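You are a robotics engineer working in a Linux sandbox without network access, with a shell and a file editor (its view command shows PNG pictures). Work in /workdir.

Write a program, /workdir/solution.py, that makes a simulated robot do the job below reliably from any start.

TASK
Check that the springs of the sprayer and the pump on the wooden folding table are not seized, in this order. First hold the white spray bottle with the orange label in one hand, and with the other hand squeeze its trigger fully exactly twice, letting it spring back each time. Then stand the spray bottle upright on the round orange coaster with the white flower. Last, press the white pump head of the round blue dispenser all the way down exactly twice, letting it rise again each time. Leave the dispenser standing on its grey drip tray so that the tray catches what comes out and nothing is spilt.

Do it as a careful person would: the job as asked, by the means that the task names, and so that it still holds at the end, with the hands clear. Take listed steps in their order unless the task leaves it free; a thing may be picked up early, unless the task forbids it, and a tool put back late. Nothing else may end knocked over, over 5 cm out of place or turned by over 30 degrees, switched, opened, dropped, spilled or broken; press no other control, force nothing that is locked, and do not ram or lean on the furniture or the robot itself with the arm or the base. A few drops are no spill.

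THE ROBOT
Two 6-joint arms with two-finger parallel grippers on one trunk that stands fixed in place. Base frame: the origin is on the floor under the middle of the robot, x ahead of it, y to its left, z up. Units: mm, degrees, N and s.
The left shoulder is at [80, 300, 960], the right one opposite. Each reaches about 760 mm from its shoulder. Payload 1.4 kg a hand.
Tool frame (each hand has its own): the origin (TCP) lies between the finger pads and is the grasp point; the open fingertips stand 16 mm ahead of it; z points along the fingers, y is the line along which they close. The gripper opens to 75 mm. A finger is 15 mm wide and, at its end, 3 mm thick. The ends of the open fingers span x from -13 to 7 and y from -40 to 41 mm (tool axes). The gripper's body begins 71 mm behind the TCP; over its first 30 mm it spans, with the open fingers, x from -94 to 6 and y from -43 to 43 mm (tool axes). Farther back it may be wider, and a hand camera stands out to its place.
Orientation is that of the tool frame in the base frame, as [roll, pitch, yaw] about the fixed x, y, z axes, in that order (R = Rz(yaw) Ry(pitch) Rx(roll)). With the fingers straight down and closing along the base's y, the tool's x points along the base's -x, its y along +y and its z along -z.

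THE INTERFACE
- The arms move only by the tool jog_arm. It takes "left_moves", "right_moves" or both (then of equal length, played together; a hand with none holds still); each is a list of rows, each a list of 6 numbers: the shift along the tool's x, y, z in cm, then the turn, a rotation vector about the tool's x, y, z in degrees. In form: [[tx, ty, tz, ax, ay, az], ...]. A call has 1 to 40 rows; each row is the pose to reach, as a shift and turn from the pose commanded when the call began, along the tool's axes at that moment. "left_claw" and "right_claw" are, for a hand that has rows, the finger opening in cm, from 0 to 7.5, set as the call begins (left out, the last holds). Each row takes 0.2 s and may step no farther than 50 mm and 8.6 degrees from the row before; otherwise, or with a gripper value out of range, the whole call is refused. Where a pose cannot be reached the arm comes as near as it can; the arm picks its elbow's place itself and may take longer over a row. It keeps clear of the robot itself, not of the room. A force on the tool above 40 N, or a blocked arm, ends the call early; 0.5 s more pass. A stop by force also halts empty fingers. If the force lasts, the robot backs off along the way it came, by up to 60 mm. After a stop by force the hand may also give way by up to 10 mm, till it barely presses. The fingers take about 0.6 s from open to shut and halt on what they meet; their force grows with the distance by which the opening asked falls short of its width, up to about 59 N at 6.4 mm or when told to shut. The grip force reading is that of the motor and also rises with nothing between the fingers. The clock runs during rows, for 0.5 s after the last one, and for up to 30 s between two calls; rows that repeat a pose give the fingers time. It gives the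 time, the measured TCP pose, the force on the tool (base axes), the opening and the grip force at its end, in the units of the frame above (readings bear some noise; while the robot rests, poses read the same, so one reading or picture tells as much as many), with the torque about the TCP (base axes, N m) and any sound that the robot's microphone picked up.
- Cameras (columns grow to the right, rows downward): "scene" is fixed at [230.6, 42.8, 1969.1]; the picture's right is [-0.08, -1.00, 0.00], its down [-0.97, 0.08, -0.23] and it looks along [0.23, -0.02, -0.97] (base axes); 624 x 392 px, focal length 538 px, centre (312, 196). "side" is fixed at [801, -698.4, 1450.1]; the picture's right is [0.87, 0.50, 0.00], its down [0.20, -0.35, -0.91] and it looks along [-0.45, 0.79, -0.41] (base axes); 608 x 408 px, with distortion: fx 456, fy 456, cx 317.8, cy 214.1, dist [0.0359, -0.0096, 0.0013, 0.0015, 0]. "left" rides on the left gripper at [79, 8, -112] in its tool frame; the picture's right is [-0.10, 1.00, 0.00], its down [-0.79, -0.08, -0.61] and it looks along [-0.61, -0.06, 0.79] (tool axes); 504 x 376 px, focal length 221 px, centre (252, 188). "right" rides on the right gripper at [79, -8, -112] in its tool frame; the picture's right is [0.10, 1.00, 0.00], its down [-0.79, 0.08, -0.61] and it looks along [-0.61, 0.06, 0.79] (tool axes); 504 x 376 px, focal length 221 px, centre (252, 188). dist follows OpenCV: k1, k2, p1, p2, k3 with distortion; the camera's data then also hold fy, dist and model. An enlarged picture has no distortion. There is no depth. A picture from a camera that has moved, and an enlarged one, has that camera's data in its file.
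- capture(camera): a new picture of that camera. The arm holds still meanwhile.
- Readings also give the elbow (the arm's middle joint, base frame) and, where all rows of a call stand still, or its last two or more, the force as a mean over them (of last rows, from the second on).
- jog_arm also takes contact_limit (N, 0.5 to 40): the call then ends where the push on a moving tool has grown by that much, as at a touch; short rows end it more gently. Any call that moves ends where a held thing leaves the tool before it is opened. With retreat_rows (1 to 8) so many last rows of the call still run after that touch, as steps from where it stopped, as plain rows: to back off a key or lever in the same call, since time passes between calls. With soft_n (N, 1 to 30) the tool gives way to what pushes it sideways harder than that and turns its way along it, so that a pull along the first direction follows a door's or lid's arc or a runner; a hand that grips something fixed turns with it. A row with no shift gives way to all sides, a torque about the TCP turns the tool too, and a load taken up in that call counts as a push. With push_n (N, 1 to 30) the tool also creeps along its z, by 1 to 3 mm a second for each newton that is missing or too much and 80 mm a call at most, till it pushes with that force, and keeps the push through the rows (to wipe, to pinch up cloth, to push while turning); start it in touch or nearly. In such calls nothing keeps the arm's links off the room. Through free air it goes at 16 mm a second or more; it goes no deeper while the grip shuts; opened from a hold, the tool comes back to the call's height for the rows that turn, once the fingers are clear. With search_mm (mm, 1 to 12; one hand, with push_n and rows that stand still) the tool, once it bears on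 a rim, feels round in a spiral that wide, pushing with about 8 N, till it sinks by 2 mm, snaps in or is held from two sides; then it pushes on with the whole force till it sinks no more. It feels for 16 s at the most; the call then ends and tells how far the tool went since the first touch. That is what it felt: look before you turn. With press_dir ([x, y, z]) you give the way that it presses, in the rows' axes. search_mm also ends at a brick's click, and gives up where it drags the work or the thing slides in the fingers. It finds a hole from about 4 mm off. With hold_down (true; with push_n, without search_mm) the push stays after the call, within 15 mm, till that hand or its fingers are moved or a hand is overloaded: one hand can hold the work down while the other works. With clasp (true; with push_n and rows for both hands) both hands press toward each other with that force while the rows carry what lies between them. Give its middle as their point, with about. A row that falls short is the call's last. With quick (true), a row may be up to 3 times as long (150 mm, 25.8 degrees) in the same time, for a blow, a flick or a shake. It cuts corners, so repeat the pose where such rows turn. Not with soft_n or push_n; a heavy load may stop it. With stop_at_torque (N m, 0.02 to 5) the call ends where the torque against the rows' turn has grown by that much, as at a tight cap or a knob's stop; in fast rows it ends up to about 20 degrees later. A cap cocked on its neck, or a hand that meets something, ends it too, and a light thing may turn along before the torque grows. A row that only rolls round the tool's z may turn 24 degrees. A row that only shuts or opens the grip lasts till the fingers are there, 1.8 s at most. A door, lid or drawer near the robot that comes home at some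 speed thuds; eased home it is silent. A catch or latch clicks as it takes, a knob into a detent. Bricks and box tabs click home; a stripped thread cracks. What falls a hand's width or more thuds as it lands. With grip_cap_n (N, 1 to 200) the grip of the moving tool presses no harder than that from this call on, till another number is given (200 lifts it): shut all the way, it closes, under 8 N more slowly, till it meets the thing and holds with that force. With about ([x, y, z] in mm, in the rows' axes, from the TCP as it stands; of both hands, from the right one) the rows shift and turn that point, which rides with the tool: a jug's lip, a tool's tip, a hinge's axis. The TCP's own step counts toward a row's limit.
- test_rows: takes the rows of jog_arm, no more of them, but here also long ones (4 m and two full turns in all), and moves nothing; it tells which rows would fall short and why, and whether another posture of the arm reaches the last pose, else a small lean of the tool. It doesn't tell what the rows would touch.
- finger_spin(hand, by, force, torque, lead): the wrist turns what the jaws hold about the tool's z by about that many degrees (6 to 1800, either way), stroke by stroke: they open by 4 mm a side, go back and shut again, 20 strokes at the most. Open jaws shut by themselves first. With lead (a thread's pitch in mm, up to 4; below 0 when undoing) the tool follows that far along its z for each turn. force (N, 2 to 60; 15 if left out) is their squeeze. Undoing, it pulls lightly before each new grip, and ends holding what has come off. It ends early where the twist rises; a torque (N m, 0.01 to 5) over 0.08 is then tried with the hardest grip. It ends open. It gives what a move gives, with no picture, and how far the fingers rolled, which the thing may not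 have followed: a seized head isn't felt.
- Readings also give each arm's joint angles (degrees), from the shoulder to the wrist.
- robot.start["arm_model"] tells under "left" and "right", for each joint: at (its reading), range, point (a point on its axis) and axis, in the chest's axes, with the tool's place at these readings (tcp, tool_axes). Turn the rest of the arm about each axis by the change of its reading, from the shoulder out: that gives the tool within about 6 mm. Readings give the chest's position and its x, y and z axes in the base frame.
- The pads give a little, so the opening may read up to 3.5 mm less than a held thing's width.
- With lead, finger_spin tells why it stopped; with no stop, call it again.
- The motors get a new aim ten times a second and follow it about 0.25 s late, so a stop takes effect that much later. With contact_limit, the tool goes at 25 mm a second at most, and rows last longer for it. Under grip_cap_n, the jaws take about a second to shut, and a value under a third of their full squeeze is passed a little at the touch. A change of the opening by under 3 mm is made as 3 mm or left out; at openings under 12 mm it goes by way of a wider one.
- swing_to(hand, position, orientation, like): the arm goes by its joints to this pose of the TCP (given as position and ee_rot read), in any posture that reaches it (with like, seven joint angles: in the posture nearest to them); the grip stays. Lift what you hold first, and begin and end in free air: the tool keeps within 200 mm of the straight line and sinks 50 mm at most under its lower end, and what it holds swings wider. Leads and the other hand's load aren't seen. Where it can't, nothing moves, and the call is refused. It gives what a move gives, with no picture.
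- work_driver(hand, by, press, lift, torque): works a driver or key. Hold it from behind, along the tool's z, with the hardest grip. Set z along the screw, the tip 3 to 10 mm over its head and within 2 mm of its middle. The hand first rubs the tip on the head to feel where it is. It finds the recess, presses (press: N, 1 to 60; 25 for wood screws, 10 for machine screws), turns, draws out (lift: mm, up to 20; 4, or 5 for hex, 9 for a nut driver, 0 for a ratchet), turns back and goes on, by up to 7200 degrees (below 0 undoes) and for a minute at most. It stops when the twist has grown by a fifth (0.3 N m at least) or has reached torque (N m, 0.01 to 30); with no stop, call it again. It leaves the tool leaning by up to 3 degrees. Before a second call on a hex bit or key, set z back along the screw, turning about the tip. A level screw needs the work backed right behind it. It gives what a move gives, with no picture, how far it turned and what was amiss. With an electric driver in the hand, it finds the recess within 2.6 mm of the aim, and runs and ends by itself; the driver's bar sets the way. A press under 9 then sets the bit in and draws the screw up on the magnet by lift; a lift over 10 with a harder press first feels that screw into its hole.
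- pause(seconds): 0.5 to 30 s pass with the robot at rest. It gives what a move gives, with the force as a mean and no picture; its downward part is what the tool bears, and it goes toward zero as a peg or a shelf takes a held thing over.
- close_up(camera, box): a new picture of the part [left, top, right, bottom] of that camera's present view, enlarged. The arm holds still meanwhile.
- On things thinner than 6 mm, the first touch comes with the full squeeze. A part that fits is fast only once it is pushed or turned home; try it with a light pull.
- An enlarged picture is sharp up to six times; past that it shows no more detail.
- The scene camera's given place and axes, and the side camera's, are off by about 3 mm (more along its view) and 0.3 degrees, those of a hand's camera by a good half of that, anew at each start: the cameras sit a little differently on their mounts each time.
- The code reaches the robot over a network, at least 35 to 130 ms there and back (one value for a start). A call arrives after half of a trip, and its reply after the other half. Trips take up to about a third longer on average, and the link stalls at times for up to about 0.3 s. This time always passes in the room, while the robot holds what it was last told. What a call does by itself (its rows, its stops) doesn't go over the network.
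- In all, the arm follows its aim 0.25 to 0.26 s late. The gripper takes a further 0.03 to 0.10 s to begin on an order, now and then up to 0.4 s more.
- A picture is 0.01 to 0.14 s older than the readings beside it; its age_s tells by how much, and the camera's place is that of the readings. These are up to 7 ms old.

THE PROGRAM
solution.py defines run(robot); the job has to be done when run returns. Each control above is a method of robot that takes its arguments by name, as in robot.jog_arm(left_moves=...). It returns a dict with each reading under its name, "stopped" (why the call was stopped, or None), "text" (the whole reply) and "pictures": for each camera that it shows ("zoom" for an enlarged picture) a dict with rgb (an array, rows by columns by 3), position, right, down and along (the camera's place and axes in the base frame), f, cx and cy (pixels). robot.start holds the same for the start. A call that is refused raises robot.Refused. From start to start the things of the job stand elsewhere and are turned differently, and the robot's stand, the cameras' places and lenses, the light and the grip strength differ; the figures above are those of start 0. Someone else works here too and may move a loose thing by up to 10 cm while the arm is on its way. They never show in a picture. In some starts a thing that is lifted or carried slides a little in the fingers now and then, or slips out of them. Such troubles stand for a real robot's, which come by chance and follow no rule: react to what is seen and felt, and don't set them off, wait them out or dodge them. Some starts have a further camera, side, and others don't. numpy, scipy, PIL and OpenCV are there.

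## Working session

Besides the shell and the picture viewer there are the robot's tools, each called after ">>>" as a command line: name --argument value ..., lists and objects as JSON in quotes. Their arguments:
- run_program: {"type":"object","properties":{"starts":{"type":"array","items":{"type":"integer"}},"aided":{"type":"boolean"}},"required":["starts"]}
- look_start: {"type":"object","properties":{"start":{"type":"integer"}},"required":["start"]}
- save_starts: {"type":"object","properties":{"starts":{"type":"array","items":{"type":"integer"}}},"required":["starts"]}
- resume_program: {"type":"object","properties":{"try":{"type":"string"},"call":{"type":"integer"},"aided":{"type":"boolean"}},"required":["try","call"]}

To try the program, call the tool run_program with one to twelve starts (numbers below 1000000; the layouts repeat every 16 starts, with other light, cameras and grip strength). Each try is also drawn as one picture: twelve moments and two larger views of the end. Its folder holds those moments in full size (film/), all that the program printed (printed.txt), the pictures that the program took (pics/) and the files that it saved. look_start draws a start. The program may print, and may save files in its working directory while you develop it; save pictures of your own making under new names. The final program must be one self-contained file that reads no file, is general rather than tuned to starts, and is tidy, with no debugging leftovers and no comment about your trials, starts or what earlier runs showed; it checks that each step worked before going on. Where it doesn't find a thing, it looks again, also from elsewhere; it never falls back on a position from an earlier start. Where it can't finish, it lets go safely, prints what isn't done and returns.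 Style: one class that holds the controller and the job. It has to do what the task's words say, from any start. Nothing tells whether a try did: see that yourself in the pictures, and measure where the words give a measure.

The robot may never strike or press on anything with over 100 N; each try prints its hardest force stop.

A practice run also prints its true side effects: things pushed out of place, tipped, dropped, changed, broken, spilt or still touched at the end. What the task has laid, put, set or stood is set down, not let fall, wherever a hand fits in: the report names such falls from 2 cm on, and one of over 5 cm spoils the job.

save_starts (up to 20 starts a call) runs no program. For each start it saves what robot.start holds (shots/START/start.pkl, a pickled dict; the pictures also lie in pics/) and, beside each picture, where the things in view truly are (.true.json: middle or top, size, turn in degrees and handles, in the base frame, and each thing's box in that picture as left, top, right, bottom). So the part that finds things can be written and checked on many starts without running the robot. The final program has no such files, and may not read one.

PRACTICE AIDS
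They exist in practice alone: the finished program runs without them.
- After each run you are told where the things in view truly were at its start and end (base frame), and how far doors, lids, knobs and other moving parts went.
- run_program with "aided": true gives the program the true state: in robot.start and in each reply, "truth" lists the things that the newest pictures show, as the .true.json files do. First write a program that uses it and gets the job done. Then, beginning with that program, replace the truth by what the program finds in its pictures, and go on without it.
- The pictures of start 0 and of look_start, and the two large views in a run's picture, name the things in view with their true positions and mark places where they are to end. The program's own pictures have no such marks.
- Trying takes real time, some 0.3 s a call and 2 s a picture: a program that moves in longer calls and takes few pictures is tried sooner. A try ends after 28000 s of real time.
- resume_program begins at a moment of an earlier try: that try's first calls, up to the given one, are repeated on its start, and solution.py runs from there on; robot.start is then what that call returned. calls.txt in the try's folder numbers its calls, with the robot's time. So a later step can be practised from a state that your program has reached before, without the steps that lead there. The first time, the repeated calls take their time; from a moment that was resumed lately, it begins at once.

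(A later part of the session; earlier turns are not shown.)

>>> run_program --starts '[9019,20023,30007,30008,30010,30011,30012,30013,30014,30015]' --aided true

```text
start 9019: the program ran to its end; ended at 224 s after 213 calls; force stops 0; side effects: none; picture: runs/036_start9019/film.png
truly, at the start (base frame, mm): stain spray middle [514.0, -21.0, 1015.0], turned 170.0 degrees; stain spray trigger middle [551.0, -28.0, 1105.0], turned to -0.0 degrees (shut 0.0, open 20.0); orange felt coaster with transfer middle [596.0, -272.0, 882.0], turned -86.0 degrees; detergent pump middle [620.0, 217.0, 1076.0], slid to -0.0 (shut 0.0, open 18.0); odds and ends tray middle [620.0, 215.0, 895.0], turned 90.0 degrees; detergent dispenser middle [620.0, 240.0, 980.0], turned 0.0 degrees; stain kit drawer middle [647.0, 360.0, 750.0], slid to 0.0 (shut 0.0, open 336.0); kitchen scale tare button middle [714.0, -245.0, 899.0], slid to -0.0 (shut 0.0, open 2.0); stain brush middle [720.0, 380.0, 897.0], turned -80.0 degrees; blue washcloth middle [543.0, -602.0, 883.0], its own corners [[436.0, -505.0, 883.0], [444.0, -703.0, 883.0], [643.0, -695.0, 884.0], [635.0, -498.0, 884.0]], 100% lying open; sock drawer middle [647.0, -80.0, 750.0], slid to -0.0 (shut 0.0, open 336.0); spare pacs drawer middle [647.0, -520.0, 750.0], slid to 0.0 (shut 0.0, open 336.0); sponge middle [720.0, 510.0, 896.0]; kitchen scale middle [800.0, -190.0, 889.0], turned -90.0 degrees; brass door key middle [835.0, 345.0, 881.0], turned -70.0 degrees
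truly, at the end (base frame, mm): stain spray middle [599.0, -269.0, 1020.0], turned -178.0 degrees; stain spray trigger middle [635.0, -268.0, 1110.0], turned to -0.0 degrees (shut 0.0, open 20.0); orange felt coaster with transfer middle [596.0, -272.0, 882.0], turned -86.0 degrees; detergent pump middle [620.0, 225.0, 1076.0], slid to -0.0 (shut 0.0, open 18.0); detergent dispenser middle [620.0, 248.0, 980.0], turned -1.0 degrees; odds and ends tray middle [620.0, 216.0, 895.0], turned 90.0 degrees; blue washcloth middle [543.0, -602.0, 883.0], its own corners [[436.0, -505.0, 883.0], [444.0, -703.0, 883.0], [643.0, -695.0, 884.0], [635.0, -498.0, 884.0]], 100% lying open; stain brush middle [720.0, 380.0, 897.0], turned -80.0 degrees
truly, parts that move: stain spray trigger turns from 0 (shut) to 20 (open) degrees: -0 at the start, -0 to 20 on the way, -0 at the end; detergent pump slides from 0 (shut) to 18 (open) mm: -0 at the start, -0 to 18 on the way, -0 at the end; stain kit drawer slides from 0 (shut) to 336 (open) mm: 0 at the start, 0 to 0 on the way, 0 at the end; kitchen scale tare button slides from 0 (shut) to 2 (open) mm: -0 at the start, -0 to -0 on the way, -0 at the end; sock drawer slides from 0 (shut) to 336 (open) mm: -0 at the start, -0 to -0 on the way, -0 at the end; spare pacs drawer slides from 0 (shut) to 336 (open) mm: 0 at the start, 0 to 0 on the way, 0 at the end; clothes peg leg turns from 0 (shut) to 22 (open) degrees: -0 at the start, -0 to -0 on the way, -0 at the end; clothes peg leg turns from 0 (shut) to 22 (open) degrees: -0 at the start, -0 to -0 on the way, -0 at the end
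The job is done.

start 20023: the program ran to its end; ended at 219 s after 190 calls; force stops 0; side effects: none; picture: runs/036_start20023/film.png
truly, at the start (base frame, mm): stain spray middle [508.0, -79.0, 1015.0], turned 3.0 degrees; stain spray trigger middle [471.0, -81.0, 1105.0], turned to -0.0 degrees (shut 0.0, open 20.0); orange felt coaster with transfer middle [444.0, -324.0, 882.0], turned -112.0 degrees; detergent pump middle [537.0, 177.0, 1076.0], slid to -0.0 (shut 0.0, open 18.0); odds and ends tray middle [537.0, 175.0, 895.0], turned 90.0 degrees; detergent dispenser middle [537.0, 200.0, 980.0], turned 0.0 degrees; kitchen scale tare button middle [631.0, -285.0, 899.0], slid to -0.0 (shut 0.0, open 2.0); stain kit drawer middle [597.0, 360.0, 750.0], slid to 0.0 (shut 0.0, open 336.0); stain brush middle [637.0, 340.0, 897.0], turned -80.0 degrees; blue washcloth middle [493.0, -602.0, 883.0], its own corners [[386.0, -505.0, 883.0], [394.0, -703.0, 883.0], [593.0, -695.0, 884.0], [585.0, -498.0, 884.0]], 100% lying open; sponge middle [637.0, 470.0, 896.0]; sock drawer middle [597.0, -80.0, 750.0], slid to -0.0 (shut 0.0, open 336.0); spare pacs drawer middle [597.0, -520.0, 750.0], slid to 0.0 (shut 0.0, open 336.0); kitchen scale middle [717.0, -230.0, 889.0], turned -90.0 degrees
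truly, at the end (base frame, mm): stain spray middle [445.0, -329.0, 1020.0], turned -6.0 degrees; stain spray trigger middle [409.0, -325.0, 1110.0], turned to -0.0 degrees (shut 0.0, open 20.0); orange felt coaster with transfer middle [444.0, -324.0, 882.0], turned -112.0 degrees; detergent pump middle [537.0, 185.0, 1076.0], slid to -0.0 (shut 0.0, open 18.0); detergent dispenser middle [537.0, 208.0, 980.0], turned -1.0 degrees; odds and ends tray middle [537.0, 176.0, 895.0], turned 90.0 degrees; kitchen scale tare button middle [631.0, -285.0, 899.0], slid to -0.0 (shut 0.0, open 2.0); stain brush middle [637.0, 340.0, 897.0], turned -80.0 degrees; blue washcloth middle [493.0, -602.0, 883.0], its own corners [[386.0, -505.0, 883.0], [394.0, -703.0, 883.0], [593.0, -695.0, 884.0], [585.0, -498.0, 884.0]], 100% lying open; sponge middle [637.0, 470.0, 896.0]
truly, parts that move: stain spray trigger turns from 0 (shut) to 20 (open) degrees: -0 at the start, -0 to 20 on the way, -0 at the end; detergent pump slides from 0 (shut) to 18 (open) mm: -0 at the start, -0 to 18 on the way, -0 at the end; kitchen scale tare button slides from 0 (shut) to 2 (open) mm: -0 at the start, -0 to -0 on the way, -0 at the end; stain kit drawer slides from 0 (shut) to 336 (open) mm: 0 at the start, 0 to 0 on the way, 0 at the end; sock drawer slides from 0 (shut) to 336 (open) mm: -0 at the start, -0 to -0 on the way, -0 at the end; spare pacs drawer slides from 0 (shut) to 336 (open) mm: 0 at the start, 0 to 0 on the way, 0 at the end; clothes peg leg turns from 0 (shut) to 22 (open) degrees: -0 at the start, -0 to -0 on the way, -0 at the end; clothes peg leg turns from 0 (shut) to 22 (open) degrees: -0 at the start, -0 to -0 on the way, -0 at the end
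The job is done.

start 30007: the program ran to its end; ended at 201 s after 185 calls; force stops 0; side effects: none; picture: runs/036_start30007/film.png
truly, at the start (base frame, mm): stain spray middle [508.0, -79.0, 1015.0], turned 3.0 degrees; stain spray trigger middle [471.0, -81.0, 1105.0], turned to -0.0 degrees (shut 0.0, open 20.0); orange felt coaster with transfer middle [444.0, -324.0, 882.0], turned -112.0 degrees; detergent pump middle [537.0, 177.0, 1076.0], slid to -0.0 (shut 0.0, open 18.0); odds and ends tray middle [537.0, 175.0, 895.0], turned 90.0 degrees; detergent dispenser middle [537.0, 200.0, 980.0], turned 0.0 degrees; kitchen scale tare button middle [631.0, -285.0, 899.0], slid to -0.0 (shut 0.0, open 2.0); stain kit drawer middle [597.0, 360.0, 750.0], slid to 0.0 (shut 0.0, open 336.0); stain brush middle [637.0, 340.0, 897.0], turned -80.0 degrees; blue washcloth middle [493.0, -602.0, 883.0], its own corners [[386.0, -505.0, 883.0], [394.0, -703.0, 883.0], [593.0, -695.0, 884.0], [585.0, -498.0, 884.0]], 100% lying open; sponge middle [637.0, 470.0, 896.0]; spare pacs drawer middle [597.0, -520.0, 750.0], slid to 0.0 (shut 0.0, open 336.0); sock drawer middle [597.0, -80.0, 750.0], slid to -0.0 (shut 0.0, open 336.0); kitchen scale middle [717.0, -230.0, 889.0], turned -90.0 degrees
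truly, at the end (base frame, mm): stain spray middle [446.0, -324.0, 1020.0], turned -5.0 degrees; stain spray trigger middle [410.0, -321.0, 1110.0], turned to -0.0 degrees (shut 0.0, open 20.0); orange felt coaster with transfer middle [444.0, -324.0, 882.0], turned -112.0 degrees; detergent pump middle [537.0, 186.0, 1076.0], slid to -0.0 (shut 0.0, open 18.0); detergent dispenser middle [537.0, 208.0, 980.0], turned -1.0 degrees; odds and ends tray middle [537.0, 176.0, 895.0], turned 90.0 degrees; kitchen scale tare button middle [631.0, -285.0, 899.0], slid to -0.0 (shut 0.0, open 2.0); stain brush middle [637.0, 340.0, 897.0], turned -80.0 degrees; blue washcloth middle [493.0, -602.0, 883.0], its own corners [[386.0, -505.0, 883.0], [394.0, -703.0, 883.0], [593.0, -695.0, 884.0], [585.0, -498.0, 884.0]], 100% lying open; sponge middle [637.0, 470.0, 896.0]
truly, parts that move: stain spray trigger turns from 0 (shut) to 20 (open) degrees: -0 at the start, -0 to 20 on the way, -0 at the end; detergent pump slides from 0 (shut) to 18 (open) mm: -0 at the start, -0 to 18 on the way, -0 at the end; kitchen scale tare button slides from 0 (shut) to 2 (open) mm: -0 at the start, -0 to -0 on the way, -0 at the end; stain kit drawer slides from 0 (shut) to 336 (open) mm: 0 at the start, 0 to 0 on the way, 0 at the end; spare pacs drawer slides from 0 (shut) to 336 (open) mm: 0 at the start, 0 to 0 on the way, 0 at the end; sock drawer slides from 0 (shut) to 336 (open) mm: -0 at the start, -0 to -0 on the way, -0 at the end; clothes peg leg turns from 0 (shut) to 22 (open) degrees: -0 at the start, -0 to -0 on the way, -0 at the end; clothes peg leg turns from 0 (shut) to 22 (open) degrees: -0 at the start, -0 to -0 on the way, -0 at the end
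The job is done.

start 30008: the program ran to its end; ended at 241 s after 217 calls; force stops 0; side effects: none; picture: runs/036_start30008/film.png
truly, at the start (base frame, mm): stain spray middle [638.0, 5.0, 1015.0], turned 135.0 degrees; stain spray trigger middle [663.0, -21.0, 1105.0], turned to -0.0 degrees (shut 0.0, open 20.0); orange felt coaster with transfer middle [585.0, -251.0, 882.0], turned -31.0 degrees; detergent pump middle [720.0, 217.0, 1076.0], slid to -0.0 (shut 0.0, open 18.0); blue washcloth middle [643.0, -502.0, 883.0], its own corners [[536.0, -405.0, 883.0], [544.0, -603.0, 883.0], [743.0, -595.0, 884.0], [735.0, -398.0, 884.0]], 100% lying open; odds and ends tray middle [720.0, 215.0, 895.0], turned 90.0 degrees; detergent dispenser middle [720.0, 240.0, 980.0], turned 0.0 degrees; spare pacs drawer middle [747.0, -420.0, 750.0], slid to 0.0 (shut 0.0, open 336.0); stain kit drawer middle [747.0, 460.0, 750.0], slid to 0.0 (shut 0.0, open 336.0); kitchen scale tare button middle [814.0, -245.0, 899.0], slid to -0.0 (shut 0.0, open 2.0); stain brush middle [820.0, 380.0, 897.0], turned -80.0 degrees
truly, at the end (base frame, mm): stain spray middle [583.0, -254.0, 1020.0], turned -176.0 degrees; stain spray trigger middle [619.0, -252.0, 1110.0], turned to -0.0 degrees (shut 0.0, open 20.0); orange felt coaster with transfer middle [585.0, -251.0, 882.0], turned -31.0 degrees; detergent pump middle [719.0, 225.0, 1076.0], slid to -0.0 (shut 0.0, open 18.0); detergent dispenser middle [720.0, 248.0, 980.0], turned -2.0 degrees; blue washcloth middle [643.0, -502.0, 883.0], its own corners [[536.0, -405.0, 883.0], [544.0, -603.0, 883.0], [743.0, -595.0, 884.0], [735.0, -398.0, 884.0]], 100% lying open
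truly, parts that move: stain spray trigger turns from 0 (shut) to 20 (open) degrees: -0 at the start, -0 to 20 on the way, -0 at the end; detergent pump slides from 0 (shut) to 18 (open) mm: -0 at the start, -0 to 18 on the way, -0 at the end; spare pacs drawer slides from 0 (shut) to 336 (open) mm: 0 at the start, 0 to 0 on the way, 0 at the end; stain kit drawer slides from 0 (shut) to 336 (open) mm: 0 at the start, 0 to 0 on the way, 0 at the end; kitchen scale tare button slides from 0 (shut) to 2 (open) mm: -0 at the start, -0 to -0 on the way, -0 at the end; sock drawer slides from 0 (shut) to 336 (open) mm: -0 at the start, -0 to -0 on the way, -0 at the end
The job is done.

start 30010: the program ran to its end; ended at 229 s after 211 calls; force stops 0; side effects: none; picture: runs/036_start30010/film.png
truly, at the start (base frame, mm): stain spray middle [601.0, -11.0, 1015.0], turned 103.0 degrees; stain spray trigger middle [609.0, -47.0, 1105.0], turned to -0.0 degrees (shut 0.0, open 20.0); orange felt coaster with transfer middle [503.0, -258.0, 882.0], turned -23.0 degrees; detergent pump middle [579.0, 177.0, 1076.0], slid to -0.0 (shut 0.0, open 18.0); odds and ends tray middle [579.0, 175.0, 895.0], turned 90.0 degrees; detergent dispenser middle [579.0, 200.0, 980.0], turned 0.0 degrees; kitchen scale tare button middle [673.0, -285.0, 899.0], slid to -0.0 (shut 0.0, open 2.0); stain brush middle [679.0, 340.0, 897.0], turned -80.0 degrees; stain kit drawer middle [647.0, 360.0, 750.0], slid to 0.0 (shut 0.0, open 336.0); sponge middle [679.0, 470.0, 896.0]; blue washcloth middle [543.0, -602.0, 883.0], its own corners [[436.0, -505.0, 883.0], [444.0, -703.0, 883.0], [643.0, -695.0, 884.0], [635.0, -498.0, 884.0]], 100% lying open;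 sock drawer middle [647.0, -80.0, 750.0], slid to -0.0 (shut 0.0, open 336.0); spare pacs drawer middle [647.0, -520.0, 750.0], slid to 0.0 (shut 0.0, open 336.0); kitchen scale middle [759.0, -230.0, 889.0], turned -90.0 degrees; brass door key middle [835.0, 345.0, 881.0], turned -70.0 degrees; dosing cup middle [789.0, 510.0, 910.0], turned -90.0 degrees
truly, at the end (base frame, mm): stain spray middle [504.0, -258.0, 1020.0], turned 5.0 degrees; stain spray trigger middle [468.0, -262.0, 1110.0], turned to -0.0 degrees (shut 0.0, open 20.0); orange felt coaster with transfer middle [503.0, -258.0, 882.0], turned -23.0 degrees; detergent pump middle [578.0, 185.0, 1076.0], slid to -0.0 (shut 0.0, open 18.0); detergent dispenser middle [579.0, 208.0, 980.0], turned -2.0 degrees; odds and ends tray middle [579.0, 176.0, 895.0], turned 90.0 degrees; kitchen scale tare button middle [673.0, -285.0, 899.0], slid to -0.0 (shut 0.0, open 2.0); blue washcloth middle [543.0, -602.0, 883.0], its own corners [[436.0, -505.0, 883.0], [444.0, -703.0, 883.0], [643.0, -695.0, 884.0], [635.0, -498.0, 884.0]], 100% lying open; stain brush middle [679.0, 340.0, 897.0], turned -80.0 degrees; sponge middle [679.0, 470.0, 896.0]
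truly, parts that move: stain spray trigger turns from 0 (shut) to 20 (open) degrees: -0 at the start, -0 to 20 on the way, -0 at the end; detergent pump slides from 0 (shut) to 18 (open) mm: -0 at the start, -0 to 18 on the way, -0 at the end; kitchen scale tare button slides from 0 (shut) to 2 (open) mm: -0 at the start, -0 to -0 on the way, -0 at the end; stain kit drawer slides from 0 (shut) to 336 (open) mm: 0 at the start, 0 to 0 on the way, 0 at the end; sock drawer slides from 0 (shut) to 336 (open) mm: -0 at the start, -0 to -0 on the way, -0 at the end; spare pacs drawer slides from 0 (shut) to 336 (open) mm: 0 at the start, 0 to 0 on the way, 0 at the end; clothes peg leg turns from 0 (shut) to 22 (open) degrees: -0 at the start, -0 to -0 on the way, -0 at the end; clothes peg leg turns from 0 (shut) to 22 (open) degrees: -0 at the start, -0 to -0 on the way, -0 at the end
The job is done.

start 30011: the program ran to its end; ended at 249 s after 221 calls; force stops 0; side effects: none; picture: runs/036_start30011/film.png
truly, at the start (base frame, mm): stain spray middle [514.0, -21.0, 1015.0], turned 170.0 degrees; stain spray trigger middle [551.0, -28.0, 1105.0], turned to -0.0 degrees (shut 0.0, open 20.0); orange felt coaster with transfer middle [596.0, -272.0, 882.0], turned -86.0 degrees; detergent pump middle [620.0, 217.0, 1076.0], slid to -0.0 (shut 0.0, open 18.0); odds and ends tray middle [620.0, 215.0, 895.0], turned 90.0 degrees; detergent dispenser middle [620.0, 240.0, 980.0], turned 0.0 degrees; stain kit drawer middle [647.0, 360.0, 750.0], slid to 0.0 (shut 0.0, open 336.0); stain brush middle [720.0, 380.0, 897.0], turned -80.0 degrees; blue washcloth middle [543.0, -602.0, 883.0], its own corners [[436.0, -505.0, 883.0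], [444.0, -703.0, 883.0], [643.0, -695.0, 884.0], [635.0, -498.0, 884.0]], 100% lying open; sock drawer middle [647.0, -80.0, 750.0], slid to -0.0 (shut 0.0, open 336.0); spare pacs drawer middle [647.0, -520.0, 750.0], slid to 0.0 (shut 0.0, open 336.0); sponge middle [720.0, 510.0, 896.0]; kitchen scale middle [800.0, -190.0, 889.0], turned -90.0 degrees; brass door key middle [835.0, 345.0, 881.0], turned -70.0 degrees
truly, at the end (base frame, mm): stain spray middle [602.0, -271.0, 1020.0], turned -179.0 degrees; stain spray trigger middle [639.0, -270.0, 1110.0], turned to -0.0 degrees (shut 0.0, open 20.0); orange felt coaster with transfer middle [596.0, -272.0, 882.0], turned -86.0 degrees; detergent pump middle [620.0, 223.0, 1076.0], slid to -0.0 (shut 0.0, open 18.0); detergent dispenser middle [621.0, 246.0, 980.0], turned -2.0 degrees; odds and ends tray middle [620.0, 216.0, 895.0], turned 90.0 degrees; blue washcloth middle [543.0, -602.0, 883.0], its own corners [[436.0, -505.0, 883.0], [444.0, -703.0, 883.0], [643.0, -695.0, 884.0], [635.0, -498.0, 884.0]], 100% lying open; stain brush middle [720.0, 380.0, 897.0], turned -80.0 degrees
truly, parts that move: stain spray trigger turns from 0 (shut) to 20 (open) degrees: -0 at the start, -0 to 20 on the way, -0 at the end; detergent pump slides from 0 (shut) to 18 (open) mm: -0 at the start, -0 to 18 on the way, -0 at the end; stain kit drawer slides from 0 (shut) to 336 (open) mm: 0 at the start, 0 to 0 on the way, 0 at the end; sock drawer slides from 0 (shut) to 336 (open) mm: -0 at the start, -0 to -0 on the way, -0 at the end; spare pacs drawer slides from 0 (shut) to 336 (open) mm: 0 at the start, 0 to 0 on the way, 0 at the end; kitchen scale tare button slides from 0 (shut) to 2 (open) mm: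 -0 at the start, -0 to -0 on the way, -0 at the end; clothes peg leg turns from 0 (shut) to 22 (open) degrees: -0 at the start, -0 to -0 on the way, -0 at the end; hand crank washer lid turns from 0 (shut) to 105 (open) degrees: -0 at the start, -0 to -0 on the way, -0 at the end
Trying again: the right arm was stopped: stopped in row 20 (right hand): the held thing left the tool; the commanded pose is now the measured one.
The job is done.

start 30012: the program ran to its end; ended at 232 s after 223 calls; force stops 0; side effects: none; picture: runs/036_start30012/film.png
truly, at the start (base frame, mm): stain spray middle [588.0, -157.0, 1015.0], turned 76.0 degrees; stain spray trigger middle [580.0, -193.0, 1105.0], turned to -0.0 degrees (shut 0.0, open 20.0); orange felt coaster with transfer middle [495.0, -294.0, 882.0], turned -70.0 degrees; detergent pump middle [588.0, 127.0, 1076.0], slid to -0.0 (shut 0.0, open 18.0); detergent dispenser middle [588.0, 150.0, 980.0], turned 0.0 degrees; odds and ends tray middle [588.0, 125.0, 895.0], turned 90.0 degrees; kitchen scale tare button middle [682.0, -335.0, 899.0], slid to -0.0 (shut 0.0, open 2.0); stain kit drawer middle [647.0, 310.0, 750.0], slid to 0.0 (shut 0.0, open 336.0); stain brush middle [688.0, 290.0, 897.0], turned -80.0 degrees; sponge middle [688.0, 420.0, 896.0]; sock drawer middle [647.0, -130.0, 750.0], slid to -0.0 (shut 0.0, open 336.0); kitchen scale middle [768.0, -280.0, 889.0], turned -90.0 degrees; blue washcloth middle [543.0, -652.0, 883.0], its own corners [[436.0, -555.0, 883.0], [444.0, -753.0, 883.0], [643.0, -745.0, 884.0], [635.0, -548.0, 884.0]], 100% lying open; spare pacs drawer middle [647.0, -570.0, 750.0], slid to 0.0 (shut 0.0, open 336.0); dosing cup middle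 [798.0, 460.0, 910.0], turned -90.0 degrees; brass door key middle [835.0, 295.0, 881.0], turned -70.0 degrees
truly, at the end (base frame, mm): stain spray middle [490.0, -297.0, 1020.0], turned 1.0 degrees; stain spray trigger middle [454.0, -297.0, 1110.0], turned to -0.0 degrees (shut 0.0, open 20.0); orange felt coaster with transfer middle [495.0, -294.0, 882.0], turned -71.0 degrees; detergent pump middle [587.0, 135.0, 1076.0], slid to -0.0 (shut 0.0, open 18.0); detergent dispenser middle [588.0, 158.0, 980.0], turned -1.0 degrees; kitchen scale tare button middle [682.0, -335.0, 899.0], slid to -0.0 (shut 0.0, open 2.0); odds and ends tray middle [588.0, 126.0, 895.0], turned 90.0 degrees; stain brush middle [688.0, 290.0, 897.0], turned -80.0 degrees; sponge middle [688.0, 420.0, 896.0]; blue washcloth middle [543.0, -652.0, 883.0], its own corners [[436.0, -555.0, 883.0], [444.0, -753.0, 883.0], [643.0, -745.0, 884.0], [635.0, -548.0, 884.0]], 100% lying open
truly, parts that move: stain spray trigger turns from 0 (shut) to 20 (open) degrees: -0 at the start, -0 to 20 on the way, -0 at the end; detergent pump slides from 0 (shut) to 18 (open) mm: -0 at the start, -0 to 18 on the way, -0 at the end; kitchen scale tare button slides from 0 (shut) to 2 (open) mm: -0 at the start, -0 to -0 on the way, -0 at the end; stain kit drawer slides from 0 (shut) to 336 (open) mm: 0 at the start, 0 to 0 on the way, 0 at the end; sock drawer slides from 0 (shut) to 336 (open) mm: -0 at the start, -0 to -0 on the way, -0 at the end; spare pacs drawer slides from 0 (shut) to 336 (open) mm: 0 at the start, 0 to 0 on the way, 0 at the end; clothes peg leg turns from 0 (shut) to 22 (open) degrees: -0 at the start, -0 to -0 on the way, -0 at the end; clothes peg leg turns from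 0 (shut) to 22 (open) degrees: -0 at the start, -0 to -0 on the way, -0 at the end
The job is done.

start 30013: the program ran to its end; ended at 214 s after 199 calls; force stops 0; side effects: none; picture: runs/036_start30013/film.png
truly, at the start (base frame, mm): stain spray middle [654.0, -33.0, 1015.0], turned 23.0 degrees; stain spray trigger middle [620.0, -47.0, 1105.0], turned to -0.0 degrees (shut 0.0, open 20.0); orange felt coaster with transfer middle [520.0, -262.0, 882.0], turned -52.0 degrees; detergent pump middle [670.0, 149.0, 1076.0], slid to -0.0 (shut 0.0, open 18.0); detergent dispenser middle [670.0, 172.0, 980.0], turned 0.0 degrees; odds and ends tray middle [670.0, 147.0, 895.0], turned 90.0 degrees; stain kit drawer middle [697.0, 360.0, 750.0], slid to 0.0 (shut 0.0, open 336.0); blue washcloth middle [593.0, -602.0, 883.0], its own corners [[486.0, -505.0, 883.0], [494.0, -703.0, 883.0], [693.0, -695.0, 884.0], [685.0, -498.0, 884.0]], 100% lying open; kitchen scale tare button middle [764.0, -313.0, 899.0], slid to -0.0 (shut 0.0, open 2.0); stain brush middle [770.0, 312.0, 897.0], turned -80.0 degrees; sock drawer middle [697.0, -80.0, 750.0], slid to -0.0 (shut 0.0, open 336.0); sponge middle [770.0, 442.0, 896.0]; spare pacs drawer middle [697.0, -520.0, 750.0], slid to 0.0 (shut 0.0, open 336.0)
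truly, at the end (base frame, mm): stain spray middle [520.0, -260.0, 1020.0], turned 3.0 degrees; stain spray trigger middle [483.0, -262.0, 1110.0], turned to -0.0 degrees (shut 0.0, open 20.0); orange felt coaster with transfer middle [520.0, -262.0, 882.0], turned -52.0 degrees; detergent pump middle [670.0, 159.0, 1076.0], slid to -0.0 (shut 0.0, open 18.0); detergent dispenser middle [670.0, 181.0, 980.0], turned 0.0 degrees; blue washcloth middle [593.0, -602.0, 883.0], its own corners [[486.0, -505.0, 883.0], [494.0, -703.0, 883.0], [693.0, -695.0, 884.0], [685.0, -498.0, 884.0]], 100% lying open
truly, parts that move: stain spray trigger turns from 0 (shut) to 20 (open) degrees: -0 at the start, -0 to 20 on the way, -0 at the end; detergent pump slides from 0 (shut) to 18 (open) mm: -0 at the start, -0 to 18 on the way, -0 at the end; stain kit drawer slides from 0 (shut) to 336 (open) mm: 0 at the start, 0 to 0 on the way, 0 at the end; kitchen scale tare button slides from 0 (shut) to 2 (open) mm: -0 at the start, -0 to -0 on the way, -0 at the end; sock drawer slides from 0 (shut) to 336 (open) mm: -0 at the start, -0 to -0 on the way, -0 at the end; spare pacs drawer slides from 0 (shut) to 336 (open) mm: 0 at the start, 0 to 0 on the way, 0 at the end; clothes peg leg turns from 0 (shut) to 22 (open) degrees: -0 at the start, -0 to -0 on the way, -0 at the end; clothes peg leg turns from 0 (shut) to 22 (open) degrees: -0 at the start, -0 to -0 on the way, -0 at the end
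The job is done.

start 30014: the program ran to its end; ended at 238 s after 216 calls; force stops 0; side effects: none; picture: runs/036_start30014/film.png
truly, at the start (base frame, mm): stain spray middle [489.0, -67.0, 1015.0], turned -47.0 degrees; stain spray trigger middle [464.0, -40.0, 1105.0], turned to -0.0 degrees (shut 0.0, open 20.0); orange felt coaster with transfer middle [473.0, -247.0, 882.0], turned -152.0 degrees; detergent pump middle [576.0, 127.0, 1076.0], slid to -0.0 (shut 0.0, open 18.0); detergent dispenser middle [576.0, 150.0, 980.0], turned 0.0 degrees; odds and ends tray middle [576.0, 125.0, 895.0], turned 90.0 degrees; kitchen scale tare button middle [670.0, -335.0, 899.0], slid to -0.0 (shut 0.0, open 2.0); stain brush middle [676.0, 290.0, 897.0], turned -80.0 degrees; stain kit drawer middle [647.0, 310.0, 750.0], slid to 0.0 (shut 0.0, open 336.0); sponge middle [676.0, 420.0, 896.0]; sock drawer middle [647.0, -130.0, 750.0], slid to -0.0 (shut 0.0, open 336.0); kitchen scale middle [756.0, -280.0, 889.0], turned -90.0 degrees; blue washcloth middle [543.0, -652.0, 883.0], its own corners [[436.0, -555.0, 883.0], [444.0, -753.0, 883.0], [643.0, -745.0, 884.0], [635.0, -548.0, 884.0]], 100% lying open; spare pacs drawer middle [647.0, -570.0, 750.0], slid to 0.0 (shut 0.0, open 336.0); dosing cup middle [786.0, 460.0, 910.0], turned -90.0 degrees; brass door key middle [835.0, 295.0, 881.0], turned -70.0 degrees
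truly, at the end (base frame, mm): stain spray middle [474.0, -248.0, 1020.0], turned 7.0 degrees; stain spray trigger middle [437.0, -252.0, 1110.0], turned to -0.0 degrees (shut 0.0, open 20.0); orange felt coaster with transfer middle [473.0, -247.0, 882.0], turned -152.0 degrees; detergent pump middle [576.0, 138.0, 1076.0], slid to -0.0 (shut 0.0, open 18.0); detergent dispenser middle [576.0, 161.0, 980.0], turned -1.0 degrees; kitchen scale tare button middle [670.0, -335.0, 899.0], slid to -0.0 (shut 0.0, open 2.0); odds and ends tray middle [576.0, 126.0, 895.0], turned 90.0 degrees; stain brush middle [676.0, 290.0, 897.0], turned -80.0 degrees; sponge middle [676.0, 420.0, 896.0]; blue washcloth middle [543.0, -652.0, 883.0], its own corners [[436.0, -555.0, 883.0], [444.0, -753.0, 883.0], [643.0, -745.0, 884.0], [635.0, -548.0, 884.0]], 100% lying open
truly, parts that move: stain spray trigger turns from 0 (shut) to 20 (open) degrees: -0 at the start, -0 to 20 on the way, -0 at the end; detergent pump slides from 0 (shut) to 18 (open) mm: -0 at the start, -0 to 18 on the way, -0 at the end; kitchen scale tare button slides from 0 (shut) to 2 (open) mm: -0 at the start, -0 to -0 on the way, -0 at the end; stain kit drawer slides from 0 (shut) to 336 (open) mm: 0 at the start, 0 to 0 on the way, 0 at the end; sock drawer slides from 0 (shut) to 336 (open) mm: -0 at the start, -0 to -0 on the way, -0 at the end; spare pacs drawer slides from 0 (shut) to 336 (open) mm: 0 at the start, 0 to 0 on the way, 0 at the end
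The job is done.

start 30015: the program ran to its end; ended at 242 s after 221 calls; force stops 0; side effects: none; picture: runs/036_start30015/film.png
truly, at the start (base frame, mm): stain spray middle [597.0, -86.0, 1015.0], turned -133.0 degrees; stain spray trigger middle [622.0, -59.0, 1105.0], turned to -0.0 degrees (shut 0.0, open 20.0); orange felt coaster with transfer middle [559.0, -247.0, 882.0], turned 45.0 degrees; detergent pump middle [590.0, 127.0, 1076.0], slid to -0.0 (shut 0.0, open 18.0); detergent dispenser middle [590.0, 150.0, 980.0], turned 0.0 degrees; odds and ends tray middle [590.0, 125.0, 895.0], turned 90.0 degrees; stain kit drawer middle [647.0, 310.0, 750.0], slid to 0.0 (shut 0.0, open 336.0); kitchen scale tare button middle [684.0, -335.0, 899.0], slid to -0.0 (shut 0.0, open 2.0); stain brush middle [690.0, 290.0, 897.0], turned -80.0 degrees; sponge middle [690.0, 420.0, 896.0]; sock drawer middle [647.0, -130.0, 750.0], slid to -0.0 (shut 0.0, open 336.0); kitchen scale middle [770.0, -280.0, 889.0], turned -90.0 degrees; blue washcloth middle [543.0, -652.0, 883.0], its own corners [[436.0, -555.0, 883.0], [444.0, -753.0, 883.0], [643.0, -745.0, 884.0], [635.0, -548.0, 884.0]], 100% lying open; spare pacs drawer middle [647.0, -570.0, 750.0], slid to 0.0 (shut 0.0, open 336.0); dosing cup middle [800.0, 460.0, 910.0], turned -90.0 degrees; brass door key middle [835.0, 295.0, 881.0], turned -70.0 degrees
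truly, at the end (base frame, mm): stain spray middle [563.0, -246.0, 1020.0], turned -175.0 degrees; stain spray trigger middle [599.0, -242.0, 1110.0], turned to -0.0 degrees (shut 0.0, open 20.0); orange felt coaster with transfer middle [559.0, -247.0, 882.0], turned 45.0 degrees; detergent pump middle [589.0, 137.0, 1076.0], slid to -0.0 (shut 0.0, open 18.0); detergent dispenser middle [590.0, 160.0, 980.0], turned -1.0 degrees; odds and ends tray middle [590.0, 126.0, 895.0], turned 90.0 degrees; kitchen scale tare button middle [684.0, -335.0, 899.0], slid to -0.0 (shut 0.0, open 2.0); stain brush middle [690.0, 290.0, 897.0], turned -80.0 degrees; sponge middle [690.0, 420.0, 896.0]; blue washcloth middle [543.0, -652.0, 883.0], its own corners [[436.0, -555.0, 883.0], [444.0, -753.0, 883.0], [643.0, -745.0, 884.0], [635.0, -548.0, 884.0]], 100% lying open
truly, parts that move: stain spray trigger turns from 0 (shut) to 20 (open) degrees: -0 at the start, -0 to 20 on the way, -0 at the end; detergent pump slides from 0 (shut) to 18 (open) mm: -0 at the start, -0 to 18 on the way, -0 at the end; stain kit drawer slides from 0 (shut) to 336 (open) mm: 0 at the start, 0 to 0 on the way, 0 at the end; kitchen scale tare button slides from 0 (shut) to 2 (open) mm: -0 at the start, -0 to -0 on the way, -0 at the end; sock drawer slides from 0 (shut) to 336 (open) mm: -0 at the start, -0 to -0 on the way, -0 at the end; spare pacs drawer slides from 0 (shut) to 336 (open) mm: 0 at the start, 0 to 0 on the way, 0 at the end; clothes peg leg turns from 0 (shut) to 22 (open) degrees: -0 at the start, -0 to -0 on the way, -0 at the end; clothes peg leg turns from 0 (shut) to 22 (open) degrees: -0 at the start, -0 to -0 on the way, -0 at the end
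Trying again: the bottle has slid far down in the fingers.
The job is done.
```

```bash
cd /workdir && python sm.py 036 | cut -c1-220; grep -v "^ *fit" runs/036_start30011/dev.txt | grep -B5 -A10 "!!! Trying" | cut -c1-150; grep PUSH runs/036_start30011/dev.txt | tail -12;  grep -v "^ *fit" runs/036_start30015/dev.txt | grep -B5 -A14 "!!! Trying" | cut -c1-150
```

```text
036_start9019 t 222.4 trig 20.0 -0.0 20.0 -0.0 w 52.8 53.2 | pull -1.2 -1.6 -1.3 | pump 18.0 -0.0 18.0 -0.0 dep 20.2 19.3 | off 3 3 tilt 0
      low: measure#9=0 measure#31=0 measure#33=0.38 measure#34=0.52 sight#36=0.56
      in: [[2, -1, 0], [1, 2, 0]] nudge [(7.25, [-7.87, 0.24])] maxdrift 0.24 disp 620.0, 247.0, 980.0, -1.0, 0 tray 620.0, 215.0
036_start20023 t 218.2 trig 20.0 -0.0 20.0 -0.0 w 52.8 53.0 | pull -1.0 -0.1 -0.2 | pump 18.0 -0.0 18.0 -0.0 dep 18.2 18.4 | off 1 -5 tilt 0
      low: measure#5=0 measure#6=0.16 sight#31=0.4
      in: [[4, 1, 0], [2, -2, 0]] nudge [(5.5, [-7.9, 0.05])] maxdrift 0.11 disp 537.0, 207.0, 980.0, -1.0, 0 tray 537.0, 175.0
036_start30007 t 199.9 trig 20.0 -0.0 20.0 -0.0 w 52.8 52.8 | pull -0.3 -0.5 0.5 | pump 18.0 -0.0 18.0 -0.0 dep 18.8 17.9 | off 2 0 tilt 0
      low: measure#26=0.48 sight#27=0.52
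      in: [[4, 1, -2], [2, -2, -3]] nudge [(5.75, [-8.18, 0.33])] maxdrift 0.33 disp 537.0, 208.0, 980.0, -1.0, 0 tray 537.0, 175.0
036_start30008 t 239.9 trig 20.0 -0.0 20.0 -0.0 w 52.9 53.2 | pull -0.9 -0.8 -1.2 | pump 18.0 -0.0 18.0 -0.0 dep 19.3 19.8 | off 0 -4 tilt 2
      low: measure#33=0 sight#34=0.44
      in: [[3, 0, 1], [1, 2, -3]] nudge [(6.5, [-7.86, -0.2])] maxdrift 0.23 disp 720.0, 248.0, 980.0, -2.0, 0 tray 720.0, 215.0
036_start30010 t 228.3 trig 20.0 -0.0 20.0 -0.0 w 52.7 52.7 | pull -0.6 -0.6 -1.0 | pump 18.0 -0.0 18.0 -0.0 dep 17.6 17.8 | off 1 0 tilt 0
      low: 
      in: [[3, 0, -1], [3, -1, -1]] nudge [(6.0, [-7.96, -0.34])] maxdrift 0.34 disp 579.0, 207.0, 980.0, -2.0, 0 tray 579.0, 175.0
036_start30011 t 248.1 trig 20.0 -0.0 20.0 -0.0 w 53.4 53.2 | pull -0.8 -0.6 -0.7 | pump 18.0 -0.0 18.0 -0.0 dep 19.6 19.3 | off 7 0 tilt 0
      !!! Trying again: the right arm was stopped: stopped in row 20 (right hand): the held thing left the tool; the commanded pose is now the measured one.
      low: measure#31=0.28 measure#33=0.4 measure#34=0.4
      in: [[-1, 2, 1], [-1, 3, 0]] nudge [(6.0, [-5.93, 0.5])] maxdrift 0.5 disp 620.0, 244.0, 980.0, -1.0, 0 tray 620.0, 215.0
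036_start30012 t 230.9 trig 20.0 -0.0 20.0 -0.0 w 53.4 53.4 | pull 1.1 -0.1 1.1 | pump 18.0 -0.0 18.0 -0.0 dep 17.9 17.9 | off -5 -3 tilt 0
      low: measure#30=0.4 measure#32=0.45 sight#35=0.48
      in: [[-1, 0, 1], [-2, -3, 0]] nudge [(6.5, [-7.86, -0.22])] maxdrift 0.22 disp 588.0, 158.0, 980.0, -1.0, 0 tray 588.0, 125.0
036_start30013 t 212.6 trig 20.0 -0.0 20.0 -0.0 w 51.0 49.8 | pull -0.2 -0.5 -0.3 | pump 18.0 -0.0 18.0 -0.0 dep 15.9 15.9 16.0 16.0 | off 0 2 tilt 0
      low: measure#24=0.21
      in: [[0, 1, 0], [3, -2, -2]] nudge [(6.25, [-9.16, -0.11])] maxdrift 0.17 disp 670.0, 181.0, 980.0, 0.0, 0 tray 670.0, 147.0
036_start30014 t 236.6 trig 20.0 -0.0 20.0 -0.0 w 52.0 52.4 | pull -0.7 -0.8 -1.3 | pump 18.0 -0.0 18.0 -0.0 dep 18.4 18.8 | off 1 -1 tilt 0
      low: sight#32=0.56
      in: [[1, 1, 0], [-1, -3, -1]] nudge [(6.5, [-10.55, 0.13])] maxdrift 0.13 disp 576.0, 161.0, 980.0, -1.0, 0 tray 576.0, 125.0
036_start30015 t 240.6 trig 20.0 -0.0 20.0 -0.0 w 52.8 52.8 | pull -1.1 -1.1 -1.5 | pump 18.0 -0.0 18.0 -0.0 dep 17.4 17.9 | off 5 -1 tilt 1
      !!! Trying again: the bottle has slid far down in the fingers.
      low: measure#31=0.52
      in: [[-3, 0, 1], [-1, 3, -1]] nudge [(6.0, [-9.95, -0.28])] maxdrift 0.3 disp 590.0, 160.0, 980.0, -1.0, 0 tray 590.0, 125.0
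        TRUE stain spray [515.0, -21.0, 1026.0, 170.0, 1]
 30  34.7 R lift<grasp [513.2, -21.6, 958.5] h-10 t23.2 b7.5 F [0, -1, -12] w 56.4 46.9  
        TRUE stain spray [515.0, -21.0, 1034.0, 170.0, 1]
 32  40.6 R bring<present_bottle [525.9, -9.7, 1021.8] h55 t12.2 b0.0 F [-1, -1, 1] w 43.3 44.8 stopped in row 20 (right hand): the held thing left th
        TRUE stain spray [513.0, -18.0, 1017.0, -131.0, 3]
!!! Trying again: the right arm was stopped: stopped in row 20 (right hand): the held thing left the tool; the commanded pose is now the measured one.
=== CLEAR
 33  42.4 R fingers<clear_hands [526.0, -9.9, 1021.9] h55 t12.2 b0.0 F [0, 0, -1] w 75.0 0.1  
        TRUE stain spray [507.0, -15.0, 1016.0, -132.0, 3]
 34  44.5 R withdraw<clear_hands [471.9, -90.8, 1031.7] h55 t11.5 b-0.3 F [5, 2, 0] w 75.0 0.0  
        TRUE stain spray [506.0, -22.0, 1015.0, -132.0, 0]
 35  47.0 R travel<withdraw [339.5, -337.8, 1124.1] h-0 t19.4 b-0.1 F [0, 2, -4] w 75.0 0.0  
 40  50.9 R fingers<grasp [339.5, -337.5, 1124.0] h-0 t19.4 b0.0 F [0, 0, 0] w 75.0 0.0  
 41  53.2 R travel<grasp [399.7, -151.2, 991.7] h49 t24.1 b0.1 F [-4, 0, 1] w 75.0 0.0  
 44  56.5 R grasp<work_bottle [449.7, -100.3, 947.9] h49 t23.0 b0.4 F [-3, -1, 2] w 75.0 0.0  
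 46  58.0 R creep<enter [454.7, -91.7, 945.0] h49 t23.0 b0.2 F [-6, -2, 0] w 75.0 0.1  
   PUSH 0 [-1.41, 1.97, 0.53]
   PUSH 0 [-0.91, 3.32, -0.23]
   PUSH 4.0 [-0.42, -0.01, 0.0]
   PUSH 4.25 [-0.49, 0.01, -0.1]
   PUSH 4.5 [-0.57, 0.05, -0.1]
   PUSH 4.75 [-0.64, 0.07, -0.2]
   PUSH 5.0 [-1.33, 0.11, -1.4]
   PUSH 5.25 [-1.46, 0.1, -1.6]
   PUSH 5.5 [-4.32, 0.32, -4.6]
   PUSH 5.75 [-5.1, 0.35, -5.5]
   PUSH 6.0 [-5.93, 0.5, -6.7]
 28  30.2 R fingers<grasp [585.9, -92.9, 939.1] h47 t22.9 b0.4 F [-3, -1, 1] w 56.4 50.5  
 29  31.6 R lift<grasp [583.9, -93.1, 953.7] h47 t23.8 b7.2 F [-1, -1, -13] w 56.4 49.7  
        TRUE stain spray [596.0, -85.0, 1025.0, -134.0, 2]
 30  32.4 R lift<grasp [594.6, -91.7, 1006.9] h46 t17.6 b4.6 F [4, 1, -3] w 49.8 16.4  
        TRUE stain spray [589.0, -98.0, 1019.0, -135.0, 8]
!!! Trying again: the bottle has slid far down in the fingers.
=== CLEAR
 32  35.4 R set_down<park [585.5, -98.5, 1006.0] h46 t11.8 b4.7 F [10, 4, -6] w 49.6 48.6  
        TRUE stain spray [578.0, -105.0, 1016.0, -135.0, 3]
 33  36.2 R set_down<park [585.0, -99.4, 1004.6] h47 t11.4 b2.8 F [6, 2, -5] w 49.6 49.1  
 34  37.0 R set_down<park [583.9, -99.0, 1003.8] h46 t11.1 b0.7 F [8, 2, -2] w 49.6 49.0  
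 35  37.8 R set_down<park [584.0, -99.5, 1003.5] h46 t11.3 b-0.5 F [2, 2, -3] w 49.6 49.2  
 36  39.6 R fingers<let_go [582.7, -101.1, 1002.5] h46 t11.9 b0.2 F [3, 1, -2] w 74.8 0.0  
        TRUE stain spray [575.0, -107.0, 1016.0, -135.0, 2]
 37  40.8 R creep<let_go [583.3, -102.9, 996.4] h47 t13.0 b-0.1 F [-5, -1, 2] w 74.8 0.0  
        TRUE stain spray [576.0, -110.0, 1015.0, -134.0, 0]
 38  42.2 R creep<let_go [581.3, -104.5, 987.2] h47 t14.6 b-0.8 F [-6, -1, 3] w 74.8 0.0  
 39  43.6 R creep<let_go [577.1, -106.0, 974.1] h48 t17.0 b-1.1 F [-3, -1, 4] w 74.8 0.1  
 40  44.9 R creep<let_go [572.1, -110.6, 950.2] h49 t20.8 b-0.2 F [-4, -1, 2] w 74.8 0.6  
        TRUE stain spray [580.0, -107.0, 1015.0, -133.0, 0]
```

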